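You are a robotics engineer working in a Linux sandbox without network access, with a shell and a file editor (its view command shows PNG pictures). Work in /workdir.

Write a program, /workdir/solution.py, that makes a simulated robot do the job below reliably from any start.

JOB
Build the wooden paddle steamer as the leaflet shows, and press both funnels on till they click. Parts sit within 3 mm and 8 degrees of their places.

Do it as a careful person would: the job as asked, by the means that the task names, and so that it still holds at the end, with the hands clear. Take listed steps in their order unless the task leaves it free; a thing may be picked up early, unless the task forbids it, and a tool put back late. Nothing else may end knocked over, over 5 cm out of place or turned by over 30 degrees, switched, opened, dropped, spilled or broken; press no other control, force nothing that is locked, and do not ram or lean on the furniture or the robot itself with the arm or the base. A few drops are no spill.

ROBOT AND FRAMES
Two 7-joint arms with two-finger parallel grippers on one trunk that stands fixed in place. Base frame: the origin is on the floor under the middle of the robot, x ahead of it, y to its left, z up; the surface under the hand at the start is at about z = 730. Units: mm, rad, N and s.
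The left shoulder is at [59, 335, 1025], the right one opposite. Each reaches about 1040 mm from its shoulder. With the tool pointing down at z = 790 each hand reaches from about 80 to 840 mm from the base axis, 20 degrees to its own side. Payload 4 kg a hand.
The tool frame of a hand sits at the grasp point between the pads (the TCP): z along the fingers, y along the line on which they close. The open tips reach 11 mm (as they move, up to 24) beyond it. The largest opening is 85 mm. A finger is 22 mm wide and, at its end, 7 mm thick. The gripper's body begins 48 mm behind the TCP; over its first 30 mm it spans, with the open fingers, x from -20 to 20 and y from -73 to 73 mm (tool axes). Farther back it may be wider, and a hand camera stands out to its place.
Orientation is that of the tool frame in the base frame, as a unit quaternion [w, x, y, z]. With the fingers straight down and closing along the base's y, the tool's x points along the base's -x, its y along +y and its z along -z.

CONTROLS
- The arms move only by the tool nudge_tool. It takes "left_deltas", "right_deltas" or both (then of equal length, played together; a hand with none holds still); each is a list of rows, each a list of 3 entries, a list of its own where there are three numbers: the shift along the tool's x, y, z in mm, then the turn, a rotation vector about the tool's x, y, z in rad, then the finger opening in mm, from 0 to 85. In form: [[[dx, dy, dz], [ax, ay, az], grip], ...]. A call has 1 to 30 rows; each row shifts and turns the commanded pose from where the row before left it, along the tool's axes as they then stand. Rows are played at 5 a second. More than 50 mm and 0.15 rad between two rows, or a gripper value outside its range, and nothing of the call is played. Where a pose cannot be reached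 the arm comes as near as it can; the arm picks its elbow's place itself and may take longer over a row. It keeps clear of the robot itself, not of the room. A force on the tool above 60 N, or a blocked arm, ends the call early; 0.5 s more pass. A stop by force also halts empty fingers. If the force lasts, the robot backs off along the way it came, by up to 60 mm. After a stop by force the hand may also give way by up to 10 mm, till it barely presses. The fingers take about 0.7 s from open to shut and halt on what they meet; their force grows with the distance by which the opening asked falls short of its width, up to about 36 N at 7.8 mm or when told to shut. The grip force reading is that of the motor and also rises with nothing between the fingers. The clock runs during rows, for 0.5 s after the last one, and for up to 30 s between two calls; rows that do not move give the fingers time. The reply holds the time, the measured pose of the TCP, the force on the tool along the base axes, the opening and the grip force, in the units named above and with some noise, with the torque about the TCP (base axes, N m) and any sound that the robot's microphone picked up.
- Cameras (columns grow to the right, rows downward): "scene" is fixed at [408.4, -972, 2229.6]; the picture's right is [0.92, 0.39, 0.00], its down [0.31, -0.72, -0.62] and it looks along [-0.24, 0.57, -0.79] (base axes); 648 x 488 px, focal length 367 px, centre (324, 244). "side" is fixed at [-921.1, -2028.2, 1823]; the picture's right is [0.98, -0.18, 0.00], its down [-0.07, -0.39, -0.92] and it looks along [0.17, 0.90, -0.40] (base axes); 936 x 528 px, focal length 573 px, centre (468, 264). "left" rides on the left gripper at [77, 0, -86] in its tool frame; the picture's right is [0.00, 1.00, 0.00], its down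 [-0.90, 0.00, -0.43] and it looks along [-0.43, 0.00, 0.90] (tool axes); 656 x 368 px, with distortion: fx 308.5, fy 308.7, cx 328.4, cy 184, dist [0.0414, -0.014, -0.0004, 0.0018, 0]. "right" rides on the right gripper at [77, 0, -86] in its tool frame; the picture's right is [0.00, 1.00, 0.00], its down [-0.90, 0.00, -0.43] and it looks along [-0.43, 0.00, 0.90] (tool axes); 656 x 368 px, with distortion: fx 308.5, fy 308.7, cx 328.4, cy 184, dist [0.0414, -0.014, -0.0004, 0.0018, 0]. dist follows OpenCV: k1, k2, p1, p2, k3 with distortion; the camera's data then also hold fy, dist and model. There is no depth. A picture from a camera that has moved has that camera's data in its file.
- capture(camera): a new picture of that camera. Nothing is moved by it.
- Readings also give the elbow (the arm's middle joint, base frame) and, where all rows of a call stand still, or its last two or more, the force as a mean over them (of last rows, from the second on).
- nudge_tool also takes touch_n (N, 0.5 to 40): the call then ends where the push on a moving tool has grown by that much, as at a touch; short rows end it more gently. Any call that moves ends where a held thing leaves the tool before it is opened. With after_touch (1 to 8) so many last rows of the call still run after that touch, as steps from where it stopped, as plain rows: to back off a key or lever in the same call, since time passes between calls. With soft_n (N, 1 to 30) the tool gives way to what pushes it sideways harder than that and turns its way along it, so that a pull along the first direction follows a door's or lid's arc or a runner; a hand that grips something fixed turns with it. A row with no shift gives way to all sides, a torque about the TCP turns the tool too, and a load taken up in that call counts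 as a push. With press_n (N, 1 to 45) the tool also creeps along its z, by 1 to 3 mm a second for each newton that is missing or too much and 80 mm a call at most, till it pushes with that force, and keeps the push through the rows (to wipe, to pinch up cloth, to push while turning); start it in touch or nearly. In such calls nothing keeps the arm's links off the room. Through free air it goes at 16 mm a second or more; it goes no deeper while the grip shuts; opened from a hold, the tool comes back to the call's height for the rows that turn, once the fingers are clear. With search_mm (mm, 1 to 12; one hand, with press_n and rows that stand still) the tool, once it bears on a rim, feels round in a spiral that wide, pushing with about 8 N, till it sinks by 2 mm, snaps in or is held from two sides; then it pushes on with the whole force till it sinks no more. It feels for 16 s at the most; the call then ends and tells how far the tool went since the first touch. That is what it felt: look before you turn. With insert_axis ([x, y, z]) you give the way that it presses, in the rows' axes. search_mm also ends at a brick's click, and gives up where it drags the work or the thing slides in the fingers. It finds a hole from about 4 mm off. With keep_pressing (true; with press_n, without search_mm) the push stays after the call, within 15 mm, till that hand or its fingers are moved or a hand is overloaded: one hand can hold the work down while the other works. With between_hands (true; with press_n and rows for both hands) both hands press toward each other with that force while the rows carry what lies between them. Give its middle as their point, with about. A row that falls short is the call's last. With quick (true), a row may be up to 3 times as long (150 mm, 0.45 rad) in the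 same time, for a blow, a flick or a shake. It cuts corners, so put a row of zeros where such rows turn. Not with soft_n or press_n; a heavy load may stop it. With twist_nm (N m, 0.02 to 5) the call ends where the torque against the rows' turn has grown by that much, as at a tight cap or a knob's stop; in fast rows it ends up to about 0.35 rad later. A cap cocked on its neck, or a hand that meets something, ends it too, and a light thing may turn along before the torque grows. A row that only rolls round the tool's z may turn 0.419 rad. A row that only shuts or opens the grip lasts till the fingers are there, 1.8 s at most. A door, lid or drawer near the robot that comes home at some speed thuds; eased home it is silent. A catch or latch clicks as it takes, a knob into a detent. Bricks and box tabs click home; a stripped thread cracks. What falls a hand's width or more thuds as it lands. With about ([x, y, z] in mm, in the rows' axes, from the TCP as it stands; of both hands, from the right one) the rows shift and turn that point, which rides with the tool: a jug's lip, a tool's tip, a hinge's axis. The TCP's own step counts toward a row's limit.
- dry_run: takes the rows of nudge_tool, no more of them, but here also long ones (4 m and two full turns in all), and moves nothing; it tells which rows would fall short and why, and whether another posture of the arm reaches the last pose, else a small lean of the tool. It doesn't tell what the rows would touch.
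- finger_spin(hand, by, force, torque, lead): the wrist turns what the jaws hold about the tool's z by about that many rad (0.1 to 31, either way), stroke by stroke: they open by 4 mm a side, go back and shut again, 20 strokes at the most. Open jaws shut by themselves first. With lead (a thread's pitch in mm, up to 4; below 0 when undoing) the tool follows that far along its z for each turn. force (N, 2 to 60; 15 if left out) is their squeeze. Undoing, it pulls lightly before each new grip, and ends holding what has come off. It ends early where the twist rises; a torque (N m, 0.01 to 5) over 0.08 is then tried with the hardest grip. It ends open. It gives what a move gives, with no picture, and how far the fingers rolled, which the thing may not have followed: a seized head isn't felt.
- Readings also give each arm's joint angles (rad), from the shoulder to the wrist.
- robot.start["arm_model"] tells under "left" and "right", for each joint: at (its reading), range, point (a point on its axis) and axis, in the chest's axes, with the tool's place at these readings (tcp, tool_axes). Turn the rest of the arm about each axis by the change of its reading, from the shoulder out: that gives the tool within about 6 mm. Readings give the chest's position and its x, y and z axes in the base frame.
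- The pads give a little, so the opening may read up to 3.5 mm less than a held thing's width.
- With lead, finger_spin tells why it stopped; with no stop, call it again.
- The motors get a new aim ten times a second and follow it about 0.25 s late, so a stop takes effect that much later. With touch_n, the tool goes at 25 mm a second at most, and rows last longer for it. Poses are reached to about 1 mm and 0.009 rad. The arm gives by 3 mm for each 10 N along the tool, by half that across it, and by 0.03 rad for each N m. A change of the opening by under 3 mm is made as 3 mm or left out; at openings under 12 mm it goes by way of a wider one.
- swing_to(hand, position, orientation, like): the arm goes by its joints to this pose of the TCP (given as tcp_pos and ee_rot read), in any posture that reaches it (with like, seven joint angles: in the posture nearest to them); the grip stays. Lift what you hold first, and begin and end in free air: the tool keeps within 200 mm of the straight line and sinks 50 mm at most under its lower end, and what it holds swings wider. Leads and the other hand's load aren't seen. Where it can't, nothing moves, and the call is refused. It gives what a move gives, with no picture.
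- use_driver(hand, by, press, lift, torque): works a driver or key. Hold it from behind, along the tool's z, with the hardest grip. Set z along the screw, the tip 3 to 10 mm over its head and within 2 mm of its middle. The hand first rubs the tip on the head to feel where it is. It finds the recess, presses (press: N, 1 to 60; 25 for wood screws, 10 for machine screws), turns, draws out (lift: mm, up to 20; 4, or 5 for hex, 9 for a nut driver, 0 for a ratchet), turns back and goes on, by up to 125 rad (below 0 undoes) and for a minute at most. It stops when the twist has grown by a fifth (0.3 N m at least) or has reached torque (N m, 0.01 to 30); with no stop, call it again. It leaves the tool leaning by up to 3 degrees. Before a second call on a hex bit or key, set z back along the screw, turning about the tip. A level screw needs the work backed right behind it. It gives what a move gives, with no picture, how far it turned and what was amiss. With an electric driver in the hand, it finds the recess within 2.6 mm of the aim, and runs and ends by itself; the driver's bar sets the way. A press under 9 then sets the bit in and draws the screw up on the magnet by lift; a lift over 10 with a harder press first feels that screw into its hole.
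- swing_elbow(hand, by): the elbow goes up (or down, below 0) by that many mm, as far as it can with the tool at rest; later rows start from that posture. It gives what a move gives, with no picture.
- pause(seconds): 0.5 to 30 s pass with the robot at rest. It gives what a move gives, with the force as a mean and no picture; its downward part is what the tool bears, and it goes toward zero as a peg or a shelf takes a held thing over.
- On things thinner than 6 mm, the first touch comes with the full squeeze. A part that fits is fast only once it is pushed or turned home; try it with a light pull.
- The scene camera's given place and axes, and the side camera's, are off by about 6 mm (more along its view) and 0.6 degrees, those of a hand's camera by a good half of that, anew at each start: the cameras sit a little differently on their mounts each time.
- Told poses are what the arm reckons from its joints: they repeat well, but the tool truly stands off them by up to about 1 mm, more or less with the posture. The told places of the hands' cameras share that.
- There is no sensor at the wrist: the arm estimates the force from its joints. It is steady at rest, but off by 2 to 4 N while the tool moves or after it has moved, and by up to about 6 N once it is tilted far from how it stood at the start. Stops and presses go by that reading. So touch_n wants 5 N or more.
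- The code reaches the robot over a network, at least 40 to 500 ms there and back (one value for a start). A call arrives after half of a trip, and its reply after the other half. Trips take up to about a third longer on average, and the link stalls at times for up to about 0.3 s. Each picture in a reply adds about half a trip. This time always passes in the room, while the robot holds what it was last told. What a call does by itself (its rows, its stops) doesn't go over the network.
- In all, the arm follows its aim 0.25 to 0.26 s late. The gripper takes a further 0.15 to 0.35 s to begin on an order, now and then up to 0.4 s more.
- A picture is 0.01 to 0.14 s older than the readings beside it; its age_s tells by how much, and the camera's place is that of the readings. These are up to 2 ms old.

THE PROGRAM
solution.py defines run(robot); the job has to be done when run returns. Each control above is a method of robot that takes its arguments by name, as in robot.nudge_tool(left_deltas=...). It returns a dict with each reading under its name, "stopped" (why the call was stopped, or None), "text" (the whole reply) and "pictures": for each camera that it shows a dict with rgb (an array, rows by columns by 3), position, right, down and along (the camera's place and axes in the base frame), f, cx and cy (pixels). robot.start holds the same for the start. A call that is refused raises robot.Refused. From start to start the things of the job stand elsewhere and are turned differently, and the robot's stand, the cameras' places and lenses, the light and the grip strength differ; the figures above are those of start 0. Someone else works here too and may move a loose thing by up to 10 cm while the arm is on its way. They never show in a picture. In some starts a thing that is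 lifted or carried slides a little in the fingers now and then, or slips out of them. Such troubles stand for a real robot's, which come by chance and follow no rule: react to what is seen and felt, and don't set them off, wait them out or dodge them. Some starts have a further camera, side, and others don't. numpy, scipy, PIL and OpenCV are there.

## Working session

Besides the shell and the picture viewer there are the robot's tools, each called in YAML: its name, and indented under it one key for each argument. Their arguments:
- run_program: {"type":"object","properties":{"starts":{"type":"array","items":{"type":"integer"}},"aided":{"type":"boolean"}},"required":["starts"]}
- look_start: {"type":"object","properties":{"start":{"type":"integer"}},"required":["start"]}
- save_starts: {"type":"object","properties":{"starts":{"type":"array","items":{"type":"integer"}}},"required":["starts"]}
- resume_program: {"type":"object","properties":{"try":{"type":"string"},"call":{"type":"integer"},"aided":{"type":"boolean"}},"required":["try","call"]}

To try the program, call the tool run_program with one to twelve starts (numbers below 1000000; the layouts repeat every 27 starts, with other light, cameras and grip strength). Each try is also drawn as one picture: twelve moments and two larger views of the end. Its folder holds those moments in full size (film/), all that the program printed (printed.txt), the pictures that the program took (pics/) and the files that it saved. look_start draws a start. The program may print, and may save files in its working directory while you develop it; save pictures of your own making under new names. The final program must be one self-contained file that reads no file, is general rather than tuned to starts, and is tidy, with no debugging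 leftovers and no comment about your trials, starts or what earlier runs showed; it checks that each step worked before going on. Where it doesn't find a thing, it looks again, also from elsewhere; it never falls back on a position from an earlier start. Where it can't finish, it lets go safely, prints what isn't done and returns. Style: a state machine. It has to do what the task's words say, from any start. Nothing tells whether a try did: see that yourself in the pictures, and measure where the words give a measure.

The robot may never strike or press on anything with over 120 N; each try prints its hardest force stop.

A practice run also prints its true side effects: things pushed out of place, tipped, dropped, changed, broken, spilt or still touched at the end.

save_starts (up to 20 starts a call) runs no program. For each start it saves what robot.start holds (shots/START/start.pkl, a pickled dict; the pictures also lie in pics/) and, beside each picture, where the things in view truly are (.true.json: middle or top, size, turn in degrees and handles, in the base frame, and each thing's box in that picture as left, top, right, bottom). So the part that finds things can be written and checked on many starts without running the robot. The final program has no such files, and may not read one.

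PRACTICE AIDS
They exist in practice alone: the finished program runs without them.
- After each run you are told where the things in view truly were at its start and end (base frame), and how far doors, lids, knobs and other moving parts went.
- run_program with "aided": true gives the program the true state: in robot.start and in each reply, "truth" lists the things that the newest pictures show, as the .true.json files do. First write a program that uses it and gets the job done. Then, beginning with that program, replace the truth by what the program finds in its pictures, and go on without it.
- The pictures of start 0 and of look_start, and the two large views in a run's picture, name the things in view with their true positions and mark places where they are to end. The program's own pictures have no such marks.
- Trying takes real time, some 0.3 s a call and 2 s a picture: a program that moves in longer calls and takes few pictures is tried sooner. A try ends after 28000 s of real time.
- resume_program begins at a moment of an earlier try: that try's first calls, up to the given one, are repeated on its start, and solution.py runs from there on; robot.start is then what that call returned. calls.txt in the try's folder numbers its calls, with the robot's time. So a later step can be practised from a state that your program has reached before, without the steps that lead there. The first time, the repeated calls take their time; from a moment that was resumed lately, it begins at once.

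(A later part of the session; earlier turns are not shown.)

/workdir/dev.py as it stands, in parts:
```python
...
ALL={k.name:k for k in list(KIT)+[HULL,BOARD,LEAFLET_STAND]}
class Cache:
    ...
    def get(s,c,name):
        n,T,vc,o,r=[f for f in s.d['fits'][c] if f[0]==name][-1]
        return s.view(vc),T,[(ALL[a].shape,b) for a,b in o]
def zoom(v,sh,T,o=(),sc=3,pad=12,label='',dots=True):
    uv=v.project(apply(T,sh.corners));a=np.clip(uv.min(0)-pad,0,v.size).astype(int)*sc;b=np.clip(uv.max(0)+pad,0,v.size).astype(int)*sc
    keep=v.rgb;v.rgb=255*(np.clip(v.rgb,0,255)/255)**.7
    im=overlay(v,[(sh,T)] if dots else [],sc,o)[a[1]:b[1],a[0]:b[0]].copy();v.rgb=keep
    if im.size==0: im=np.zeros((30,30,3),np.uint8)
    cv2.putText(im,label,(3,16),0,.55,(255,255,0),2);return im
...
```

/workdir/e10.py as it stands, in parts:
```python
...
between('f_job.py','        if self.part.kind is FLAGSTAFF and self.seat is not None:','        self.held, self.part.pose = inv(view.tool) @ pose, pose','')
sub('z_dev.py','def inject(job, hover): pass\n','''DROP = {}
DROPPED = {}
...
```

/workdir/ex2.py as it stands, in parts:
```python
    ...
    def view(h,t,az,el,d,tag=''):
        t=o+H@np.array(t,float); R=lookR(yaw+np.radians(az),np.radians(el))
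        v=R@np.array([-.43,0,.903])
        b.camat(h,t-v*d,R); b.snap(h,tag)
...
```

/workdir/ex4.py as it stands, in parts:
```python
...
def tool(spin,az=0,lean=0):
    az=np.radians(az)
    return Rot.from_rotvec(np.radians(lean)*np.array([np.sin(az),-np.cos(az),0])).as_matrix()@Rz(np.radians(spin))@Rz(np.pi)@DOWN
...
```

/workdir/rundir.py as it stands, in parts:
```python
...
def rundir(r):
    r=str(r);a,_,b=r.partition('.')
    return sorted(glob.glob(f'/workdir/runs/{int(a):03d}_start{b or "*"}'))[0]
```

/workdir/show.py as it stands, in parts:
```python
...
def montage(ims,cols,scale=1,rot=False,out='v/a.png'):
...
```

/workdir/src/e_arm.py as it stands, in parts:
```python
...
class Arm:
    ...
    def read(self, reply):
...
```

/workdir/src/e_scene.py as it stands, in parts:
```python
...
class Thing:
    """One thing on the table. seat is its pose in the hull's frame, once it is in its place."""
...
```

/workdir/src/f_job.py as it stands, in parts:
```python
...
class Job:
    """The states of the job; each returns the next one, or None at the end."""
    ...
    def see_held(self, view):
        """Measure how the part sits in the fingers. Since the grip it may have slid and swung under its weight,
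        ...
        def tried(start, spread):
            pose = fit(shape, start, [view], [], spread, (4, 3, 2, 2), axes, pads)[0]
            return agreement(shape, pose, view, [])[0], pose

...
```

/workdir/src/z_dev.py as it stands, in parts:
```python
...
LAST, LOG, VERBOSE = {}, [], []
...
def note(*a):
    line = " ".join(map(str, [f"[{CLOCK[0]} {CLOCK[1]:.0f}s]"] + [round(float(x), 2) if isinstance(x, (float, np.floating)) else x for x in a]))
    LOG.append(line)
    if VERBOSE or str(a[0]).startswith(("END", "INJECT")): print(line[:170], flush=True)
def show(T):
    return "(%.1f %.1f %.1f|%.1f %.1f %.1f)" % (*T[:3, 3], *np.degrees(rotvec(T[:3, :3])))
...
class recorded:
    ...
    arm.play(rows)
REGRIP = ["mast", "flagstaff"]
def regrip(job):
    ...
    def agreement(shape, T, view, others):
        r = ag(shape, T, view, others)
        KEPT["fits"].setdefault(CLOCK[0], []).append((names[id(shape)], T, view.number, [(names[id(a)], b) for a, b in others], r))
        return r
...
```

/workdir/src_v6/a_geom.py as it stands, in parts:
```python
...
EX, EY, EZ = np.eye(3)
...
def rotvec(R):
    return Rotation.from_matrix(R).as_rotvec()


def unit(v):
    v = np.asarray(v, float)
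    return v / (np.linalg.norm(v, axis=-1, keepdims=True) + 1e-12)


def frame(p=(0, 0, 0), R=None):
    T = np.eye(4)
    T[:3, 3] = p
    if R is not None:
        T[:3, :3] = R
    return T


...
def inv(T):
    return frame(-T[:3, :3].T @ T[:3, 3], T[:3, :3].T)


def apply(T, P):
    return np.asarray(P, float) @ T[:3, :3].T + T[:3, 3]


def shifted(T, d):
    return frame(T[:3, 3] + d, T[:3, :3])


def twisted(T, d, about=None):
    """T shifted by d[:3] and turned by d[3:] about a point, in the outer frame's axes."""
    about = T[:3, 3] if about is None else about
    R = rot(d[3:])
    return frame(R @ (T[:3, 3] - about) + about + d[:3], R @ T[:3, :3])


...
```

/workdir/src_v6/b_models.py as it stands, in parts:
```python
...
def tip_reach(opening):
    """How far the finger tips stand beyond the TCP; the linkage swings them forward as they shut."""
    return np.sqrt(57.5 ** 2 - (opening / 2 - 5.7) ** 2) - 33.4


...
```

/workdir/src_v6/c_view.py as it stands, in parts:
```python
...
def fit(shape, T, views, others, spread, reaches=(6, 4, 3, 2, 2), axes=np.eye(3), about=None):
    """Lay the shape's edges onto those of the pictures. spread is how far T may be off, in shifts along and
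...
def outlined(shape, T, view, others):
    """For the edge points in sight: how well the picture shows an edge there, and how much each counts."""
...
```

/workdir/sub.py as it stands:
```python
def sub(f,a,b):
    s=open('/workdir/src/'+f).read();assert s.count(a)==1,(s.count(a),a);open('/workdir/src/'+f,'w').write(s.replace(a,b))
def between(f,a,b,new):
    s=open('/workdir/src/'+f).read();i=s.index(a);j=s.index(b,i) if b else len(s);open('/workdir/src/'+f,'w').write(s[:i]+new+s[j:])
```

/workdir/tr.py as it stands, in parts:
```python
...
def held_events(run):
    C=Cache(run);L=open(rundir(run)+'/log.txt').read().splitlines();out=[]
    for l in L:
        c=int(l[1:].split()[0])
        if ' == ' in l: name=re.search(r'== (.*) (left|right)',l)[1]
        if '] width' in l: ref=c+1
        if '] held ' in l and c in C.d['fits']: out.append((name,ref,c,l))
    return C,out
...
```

View /workdir/v/a.png

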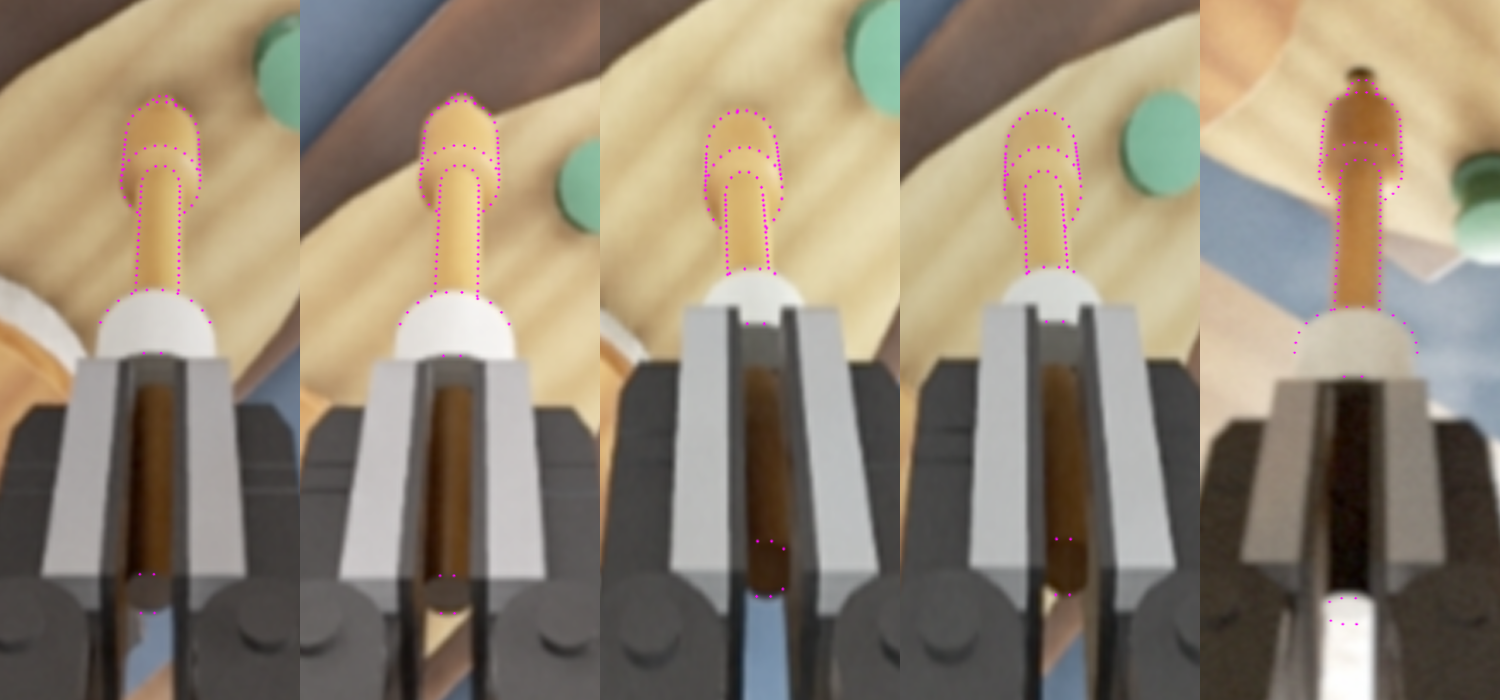

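```bash
cd /workdir && cat > t64.py <<'EOF'
from tr import *
VERBOSE.clear()
ims=[]
def cands(C,c,name,drops,swings,spread,reach):
    F=[f for f in C.d['fits'][c] if f[0]==name and not f[3]];T=F[0][1];v=C.view(c);shape=ALL[name].shape
    pads=apply(v.tool,EZ*(tip_reach(15)-8));across=v.tool[:3,1];level=unit(np.cross(across,EZ));axes=np.column_stack([level,across,np.cross(level,across)])
    R=[]
    for d,s in product(drops,swings):
        P=fit(shape,twisted(T,np.r_[-d*EZ,s*across],pads),[v],[],spread,reach,axes,pads)[0]
        a=agreement(shape,P,v,[])[0];R.append((a,a*outlined(shape,P,v,[])[1].sum(),P))
    return R,T,v,shape
for r in ('37.20','38.5','38.10','38.17','38.22'):
    C,E=held_events(r);n={}
    for name,ref,c,l in E:
        if C.d['views'][c]['width']>8: continue
        n[name]=n.get(name,0)+1
        if n[name]>3: continue
        R,T,v,shape=cands(C,c,name,range(0,60,3),np.linspace(-.6,.6,25),(0.6,0.6,3,0.005,0.06,0.005),(4,3,2,2))
        a=max(R,key=lambda x:x[0]);b=max(R,key=lambda x:x[1])
        print(r,c,name,*['%.2f %.0f %s'%(x[0],x[1],show(inv(v.tool)@x[2]@inv(inv(v.tool)@T))) for x in (a,b)])
        if n[name]==2 and r in('38.10','38.22'): ims+=[cv2.resize(zoom(v,shape,x[2],sc=3,pad=60),(200,400)) for x in(a,b)]
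montage(ims,8,1)
EOF
python t64.py
```

```text
37.20 344 mast 0.55 24 (3.0 0.0 25.6|0.0 -22.7 0.0) 0.39 51 (-10.5 0.1 50.1|-0.1 22.8 -0.0)
37.20 347 mast 0.56 24 (2.9 0.0 25.5|0.0 -22.7 0.0) 0.36 48 (-11.2 -0.1 52.3|0.0 22.5 -0.0)
37.20 350 mast 0.57 25 (2.8 0.0 25.7|0.0 -22.8 0.0) 0.36 48 (-12.3 -0.2 53.9|-0.1 25.2 -0.0)
38.5 242 mast 0.39 37 (-8.9 -0.2 24.8|0.0 10.3 0.0) 0.38 37 (-12.1 -0.3 30.5|-0.0 10.8 0.0)
38.5 244 mast 0.50 49 (-6.7 -0.2 22.2|0.0 9.7 0.0) 0.50 49 (-6.7 -0.2 22.2|0.0 9.7 0.0)
38.5 246 mast 0.47 45 (-5.5 -0.2 20.6|-0.0 9.2 0.0) 0.47 45 (-5.5 -0.2 20.6|-0.0 9.2 0.0)
38.5 280 flagstaff 0.49 8 (3.0 0.1 17.7|0.0 -13.2 0.0) 0.39 42 (7.1 -0.0 48.3|-0.1 -29.1 -0.0)
38.5 282 flagstaff 0.71 13 (-4.5 0.2 26.8|-0.0 -9.7 -0.0) 0.63 37 (-3.4 0.0 41.9|-0.1 -30.4 -0.0)
38.5 284 flagstaff 0.64 13 (-4.5 0.1 27.9|0.0 -8.5 0.0) 0.48 44 (-3.1 0.4 54.3|0.0 -29.8 0.0)Traceback (most recent call last):
  File "/workdir/t64.py", line 13, in <module>
    C,E=held_events(r);n={}
        ~~~~~~~~~~~^^^
  File "/workdir/tr.py", line 12, in held_events
    if ' == ' in l: name=re.search(r'== (.*) (left|right)',l)[1]
                         ~~~~~~~~~~~~~~~~~~~~~~~~~~~~~~~~~~~~^^^
TypeError: 'NoneType' object is not subscriptable
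```

View /workdir/v/a.png

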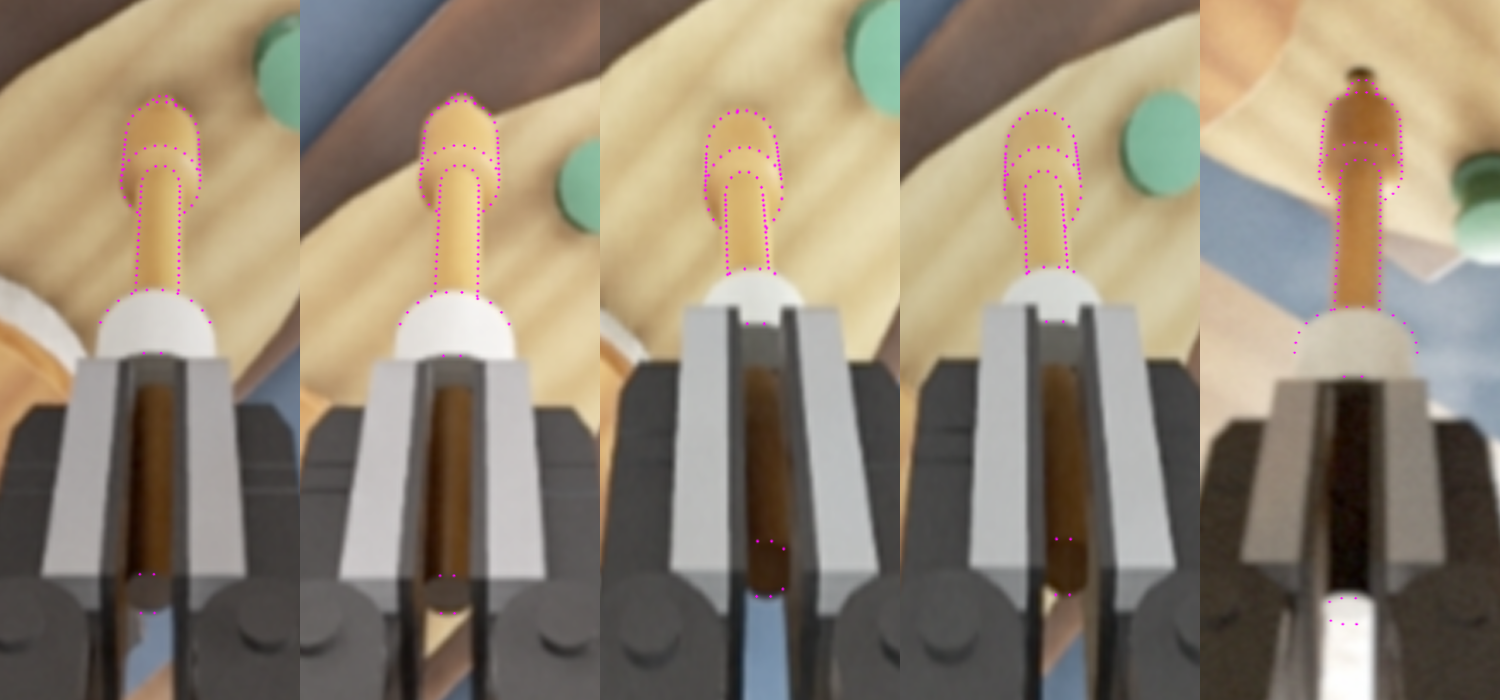

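```bash
cd /workdir && sed -i "s/if ' == ' in l: name/if ' == ' in l and '== push' not in l: name/" tr.py && cat > t64.py <<'EOF'
from tr import *
VERBOSE.clear()
ims=[]
def cands(C,c,name,drops,swings,sides,spread,reach):
    F=[f for f in C.d['fits'][c] if f[0]==name and not f[3]];T=F[0][1];v=C.view(c);shape=ALL[name].shape
    pads=apply(v.tool,EZ*(tip_reach(15)-8));across=v.tool[:3,1];level=unit(np.cross(across,EZ));axes=np.column_stack([level,across,np.cross(level,across)])
    R=[]
    for d,s,e in product(drops,swings,sides):
        P=fit(shape,twisted(shifted(T,e*level-d*EZ),np.r_[0,0,0,s*across],pads),[v],[],spread,reach,axes,pads)[0]
        a=agreement(shape,P,v,[])[0];R.append((a,a*outlined(shape,P,v,[])[1].sum(),P))
    return R,T,v,shape
def sh(D): return '(%.0f %.0f|%.0f)'%(D[0,3],D[2,3],np.degrees(rotvec(D[:3,:3])[1]))
for r in sys.argv[1:]:
    C,E=held_events(r);n={};L=open(rundir(r)+'/log.txt').read().splitlines()
    for name,ref,c,l in E:
        if C.d['views'][c]['width']>8: continue
        n[name]=n.get(name,0)+1
        if n[name]>3: continue
        h=C.d['views'][c]['arm']
        def pose(i):
            q=C.log[i][2];w,x,y,z=q[h+'_ee_rot'];return frame(q[h+'_tcp_pos'],Rotation.from_quat([x,y,z,w]).as_matrix())
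        R,T,v,shape=cands(C,c,name,range(6,42,4),np.linspace(-.5,.5,11),(-5,0,5),(2,0.6,3,0.005,0.06,0.005),(6,4,3,2,2))
        a=max(R,key=lambda x:x[0]);b=max(R,key=lambda x:x[1]);g=max(R,key=lambda x:x[1]*x[0])
        print(r,c,name,'moved',sh(inv(pose(ref+2))@pose(ref-1)),*['%.2f %.0f %s'%(x[0],x[1],sh(inv(v.tool)@x[2]@inv(inv(v.tool)@T))) for x in (a,b,g)],flush=True)
EOF
python t64.py 37.20 38.5 38.10 > o1.txt 2>&1 & python t64.py 38.17 38.22 > o2.txt 2>&1; wait; cat o1.txt o2.txt
```

```text
Traceback (most recent call last):
  File "/workdir/t64.py", line 24, in <module>
    print(r,c,name,'moved',sh(inv(pose(ref+2))@pose(ref-1)),*['%.2f %.0f %s'%(x[0],x[1],sh(inv(v.tool)@x[2]@inv(inv(v.tool)@T))) for x in (a,b,g)],flush=True)
                                  ~~~~^^^^^^^
  File "/workdir/t64.py", line 21, in pose
    q=C.log[i][2];w,x,y,z=q[h+'_ee_rot'];return frame(q[h+'_tcp_pos'],Rotation.from_quat([x,y,z,w]).as_matrix())
                          ~^^^^^^^^^^^^^
KeyError: 'left_ee_rot'
38.17 258 mast moved (-0 24|4) 0.46 57 (-1 28|16) 0.46 57 (-1 28|16) 0.46 57 (-1 28|16)
38.17 260 mast moved (-0 24|4) 0.54 66 (2 23|14) 0.54 66 (2 23|14) 0.54 66 (2 23|14)
38.17 265 mast moved (-0 24|4) 0.45 54 (3 21|12) 0.45 54 (3 21|12) 0.45 54 (3 21|12)
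38.17 301 flagstaff moved (2 24|11) 0.62 28 (0 26|9) 0.62 28 (0 26|9) 0.62 28 (0 26|9)
38.17 303 flagstaff moved (2 24|11) 0.44 5 (-1 15|-11) 0.32 32 (9 30|-12) 0.35 31 (9 26|-13)
38.17 305 flagstaff moved (2 24|11) 0.43 5 (-2 15|-11) 0.37 34 (9 27|-16) 0.41 33 (10 22|-11)
38.22 256 mast moved (-7 24|5) 0.34 32 (0 15|7) 0.34 32 (0 15|7) 0.34 32 (0 15|7)
38.22 258 mast moved (-7 24|5) 0.33 31 (-7 25|9) 0.33 31 (-7 25|9) 0.33 31 (-7 25|9)
38.22 260 mast moved (-7 24|5) 0.27 26 (-11 31|10) 0.27 26 (-11 31|10) 0.27 26 (-11 31|10)
38.22 324 flagstaff moved (0 25|5) 0.53 20 (-3 27|9) 0.45 22 (0 40|-15) 0.52 22 (-4 34|5)
38.22 326 flagstaff moved (0 25|5) 0.56 22 (-1 28|5) 0.42 32 (4 39|-20) 0.44 31 (5 35|-18)
38.22 331 flagstaff moved (0 25|5) 0.53 23 (2 32|-10) 0.41 29 (3 39|-19) 0.51 25 (1 39|-14)
```

```bash
cd /workdir && python - <<'EOF'
from sub import *
between('f_job.py','''        score, pose = tried(view.tool @ self.gripped, firm)''','''        note("held"''','''        first = view.tool @ self.gripped
        score, pose = tried(first, firm)
        if self.arm.width > self.plan.grip.width - 4:
            starts = [twisted(first, np.r_[-drop * EZ, swing * across], pads)
                      for drop, swing in product((-9, -6, -3, 0, 3, 6, 9, 13), (-0.1, 0, 0.1))]
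        else:
            starts = [twisted(shifted(first, aside * level - drop * EZ), np.r_[0, 0, 0, swing * across], pads)
                      for drop, swing, aside in product(range(6, 42, 4), np.linspace(-0.5, 0.5, 11), range(-4, 5, 2))]
        best, slid = max((tried(start, loose) for start in starts + [view.tool @ self.held]), key=rating)
''')
EOF
cat > t61.py <<'EOF'
from tr import *
VERBOSE.clear()
class O: pass
def sh(D): return '(%.0f %.0f|%.0f)'%(D[0,3],D[2,3],np.degrees(rotvec(D[:3,:3])[1]))
for r in sys.argv[1:]:
    C,E=held_events(r);n={}
    for name,ref,c,l in E:
        if C.d['views'][c]['width']>8: continue
        n[name]=n.get(name,0)+1
        if n[name]>4: continue
        h=C.d['views'][c]['arm']
        def pose(i):
            q=C.log[i][2];w,x,y,z=q[h+'_ee_rot'];return frame(q[h+'_tcp_pos'],Rotation.from_quat([x,y,z,w]).as_matrix())
        v=C.view(c);T=[f for f in C.d['fits'][c] if f[0]==name and not f[3]][0][1]
        if n[name]==1:
            j=O();j.part=Thing(ALL[name]);j.plan=O();j.plan.grip=O();j.plan.grip.width=15;j.arm=O();j.arm.width=5.9;j.held=j.gripped=inv(v.tool)@T
            print('\n',r,name,'moved',sh(inv(pose(ref+2))@pose(ref-1)) if r!='37.20' else '?',end=': ')
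        Job.see_held(j,v);print(sh(j.held@inv(j.gripped)),end=' ')
EOF
python t61.py 37.20 38.5 38.10 > o1.txt 2>&1 & python t61.py 38.17 38.22 > o2.txt 2>&1; wait; cat o1.txt o2.txt
```

```text
 37.20 mast moved ?: (-1 31|19) (-1 31|20) (-1 31|21) (-2 33|23) 
 38.5 mast moved (-6 22|10): (-7 23|10) (-7 23|10) (-7 23|10) (-7 23|9) 
 38.5 flagstaff moved (-1 22|-11): (-9 37|-12) (-6 28|-9) (-10 33|-5) (-2 23|-11) 
 38.10 mast moved (-1 26|13): (-2 25|11) (-2 25|12) (-2 25|12) (-2 25|15) 
 38.10 flagstaff moved (1 23|5): (-0 -0|-0) (-8 29|-16) (-11 32|-13) (-2 26|10) 
 38.17 mast moved (-0 24|4): (-1 28|16) (-1 28|16) (-1 27|15) (-1 28|15) 
 38.17 flagstaff moved (2 24|11): (-2 29|10) (6 22|-4) (4 11|-23) (-1 14|-11) 
 38.22 mast moved (-7 24|5): (-0 15|7) (-1 15|8) (-1 16|8) (-1 16|8) 
 38.22 flagstaff moved (0 25|5): (-1 25|7) (-0 28|1) (2 34|-12) (-1 34|-5) 
```

```bash
cd /workdir && for s in 10 22; do echo "-- $s"; awk '/INJECT regrip mast/{p=1} p{print}' runs/038_start$s/log.txt | grep "==\|TROUBLE\|found\|! " | cut -c1-170; done
```

```text
-- 10
[279 499s] TROUBLE release the mast does not yet stand as the leaflet shows (618.4 -17.2 941.5|158.3 -51.4 40.9)
[290 515s]    found (675.6 -55.5 798.0|-26.0 -86.2 -26.5) up [1.   0.   0.02]
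[322 654s] == flagstaff left 2.6 w 14 lean [0, 0] [ 0.    0.   25.89] 30 24 
[354 752s] TROUBLE release the flagstaff does not yet stand as the leaflet shows (602.2 294.0 909.2|97.1 -117.8 28.3)
[365 773s]    found (610.8 376.8 746.5|8.9 -117.6 116.1) up [ 0.25 -0.97  0.  ]
[414 1001s]    found (674.8 -55.1 797.3|-26.0 -86.1 -26.5) up [1.   0.   0.02]
[414 1001s] == flagstaff left 18.5 w 14 lean [17, 74] [  3.85 -21.83  19.6 ] 23 19 
[431 1062s] TROUBLE insert the part slipped out of the fingers (575.7 252.0 824.5|-133.8 -23.0 -99.5)
[442 1076s]    found (766.3 256.0 747.4|15.1 -108.0 -100.7) up [ 0.25  0.97 -0.  ]
[442 1076s] == flagstaff left 11.4 w 14 lean [9, 82] [ 3.71 21.04 17.41] 30 24 
[464 1146s] TROUBLE release the flagstaff does not yet stand as the leaflet shows (554.3 283.4 845.4|119.0 -32.4 102.3)
[475 1166s] == flagstaff left 2.4 w 14 lean [0, 0] [ 0.    0.   25.89] 30 24 
[496 1207s] == push mast (705.2 -69.5 817.4|173.1 -49.4 0.0) [-38.22  23.76   0.  ]
[542 1387s]    found (388.3 -311.6 736.8|-21.9 -87.0 -22.3) up [1.   0.   0.02]
[542 1387s] == mast right 7.3 w 16 lean [32, 57] [19.63 -0.   76.57] 32 26 
[543 1387s] == mast right 7.4 w 16 lean [32, 57] [19.63 -0.   76.57] 32 26 
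[544 1387s] == mast left 7.7 w 16 lean [24, 65] [19.89  0.   74.6 ] 32 26 
-- 22
[267 502s] TROUBLE release the mast does not yet stand as the leaflet shows (588.7 -153.7 956.6|146.8 -68.9 40.9)
[279 522s]    found (613.5 -204.9 801.0|-21.2 -94.9 -31.7) up [ 0.98  0.15 -0.1 ]
[309 661s] == flagstaff left 2.5 w 14 lean [0, 0] [ 0.    0.   25.89] 30 24 
[359 858s] TROUBLE release the flagstaff does not yet stand as the leaflet shows (622.6 142.4 890.0|143.4 -102.4 9.2)
[370 877s]    found (611.1 222.4 745.8|90.9 0.6 23.5) up [ 0.25  0.97 -0.  ]
[436 1201s] == mast right 9.1 w 16 lean [48, 48] [11.93  0.   88.27] 25 26 
[458 1271s] == flagstaff left 10.1 w 14 lean [9, 82] [ 3.71 21.04 17.41] 30 24 
[483 1321s] TROUBLE release the flagstaff does not yet stand as the leaflet shows (621.8 166.1 845.8|87.0 -67.0 76.3)
[494 1341s] == flagstaff left 2.3 w 14 lean [0, 0] [ 0.    0.   25.89] 30 24 
```

```bash
cd /workdir && python - <<'EOF'
from sub import *
sub('z_dev.py','REGRIP = ["mast", "flagstaff"]','REGRIP = []')
EOF
python build.py final && cp solution.py final_b.py && diff final_a.py final_b.py; awk 'length>130' solution.py; grep -n "note(\|inject\|fake(\|regrip\|#D\|open(" solution.py; python -m pyflakes solution.py 2>&1 | head; md5sum solution.py
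```

```text
2123 lines
1165c1165
<         self.holding = self.width > 4 and reply[self.name + "_grasp_force"] > 8
---
>         self.holding = self.width > 1.5 and reply[self.name + "_grasp_force"] > 8
1370c1370
<         if score > least:
---
>         if score > least and thing.seat is None:
1372c1372
<         return score > least or share < (0.12 if thing is self.hull else 0.4)
---
>         return score > least or share < (0.12 if thing is self.hull else 0.4 if thing.seat is None else 0.6)
1884c1884,1885
<         """Measure how the part sits in the fingers: since the grip, it may have slid and swung under its weight."""
---
>         """Measure how the part sits in the fingers. Since the grip it may have slid and swung under its weight,
>         and by much where they now hold it by a thinner place."""
1895,1898c1896,1904
<         score, pose = tried(view.tool @ self.gripped, firm)
<         starts = [twisted(view.tool @ self.gripped, np.r_[-drop * EZ, swing * across], pads)
<                   for drop, swing in product((-9, -6, -3, 0, 3, 6, 9, 13), (-0.1, 0, 0.1))] + [view.tool @ self.held]
<         best, slid = max((tried(start, loose) for start in starts), key=rating)
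---
>         first = view.tool @ self.gripped
>         score, pose = tried(first, firm)
>         if self.arm.width > self.plan.grip.width - 4:
>             starts = [twisted(first, np.r_[-drop * EZ, swing * across], pads)
>                       for drop, swing in product((-9, -6, -3, 0, 3, 6, 9, 13), (-0.1, 0, 0.1))]
>         else:
>             starts = [twisted(shifted(first, aside * level - drop * EZ), np.r_[0, 0, 0, swing * across], pads)
>                       for drop, swing, aside in product(range(6, 42, 4), np.linspace(-0.5, 0.5, 11), range(-4, 5, 2))]
>         best, slid = max((tried(start, loose) for start in starts + [view.tool @ self.held]), key=rating)
1905c1911,1919
<     def sight(self):
---
>     def see_built(self, views, least=FAINT):
>         """Make sure that the parts put on so far are still in their places, as far as these pictures show them."""
>         for part in self.scene.seated():
>             if not (part.clicked or self.scene.check(part, views, SLIGHT, least)):
>                 self.spot = part.middle
>                 self.scene.forget(part)
>                 raise Trouble(f"the {part.kind.name} has left its place")
> 
>     def sight(self, view):
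1908d1921
<         view = arm.look()
1922c1935,1937
<             off = self.sight()
---
>             view = arm.look()
>             off = self.sight(view)
>             self.see_built([view])
1954c1969
<         if kind is FUNNEL and arm.clicked or self.misses > 1 and height() < 4 or self.sight()[2, 3] < 4:
---
>         if kind is FUNNEL and arm.clicked or self.misses > 1 and height() < 4 or self.sight(arm.look())[2, 3] < 4:
1987a2003
>         self.see_built([view])
2073,2080c2089,2091
<         scene = self.scene
<         views = self.tour(scene.hull.middle)
<         scene.review(views)
<         for part in scene.seated():
<             score, share = scene.rate(part, part.pose, views)
<             if score < GONE and share > 0.5 and not part.clicked:
<                 part.seat, self.spot = None, part.middle
<                 raise Trouble(f"the {part.kind.name} has left its place")
---
>         views = self.tour(self.scene.hull.middle)
>         self.scene.review(views)
>         self.see_built(views, GONE)
python3.13: No module named pyflakes
7cd3f3b941b258429bea8bbd70b7761b  solution.py
```

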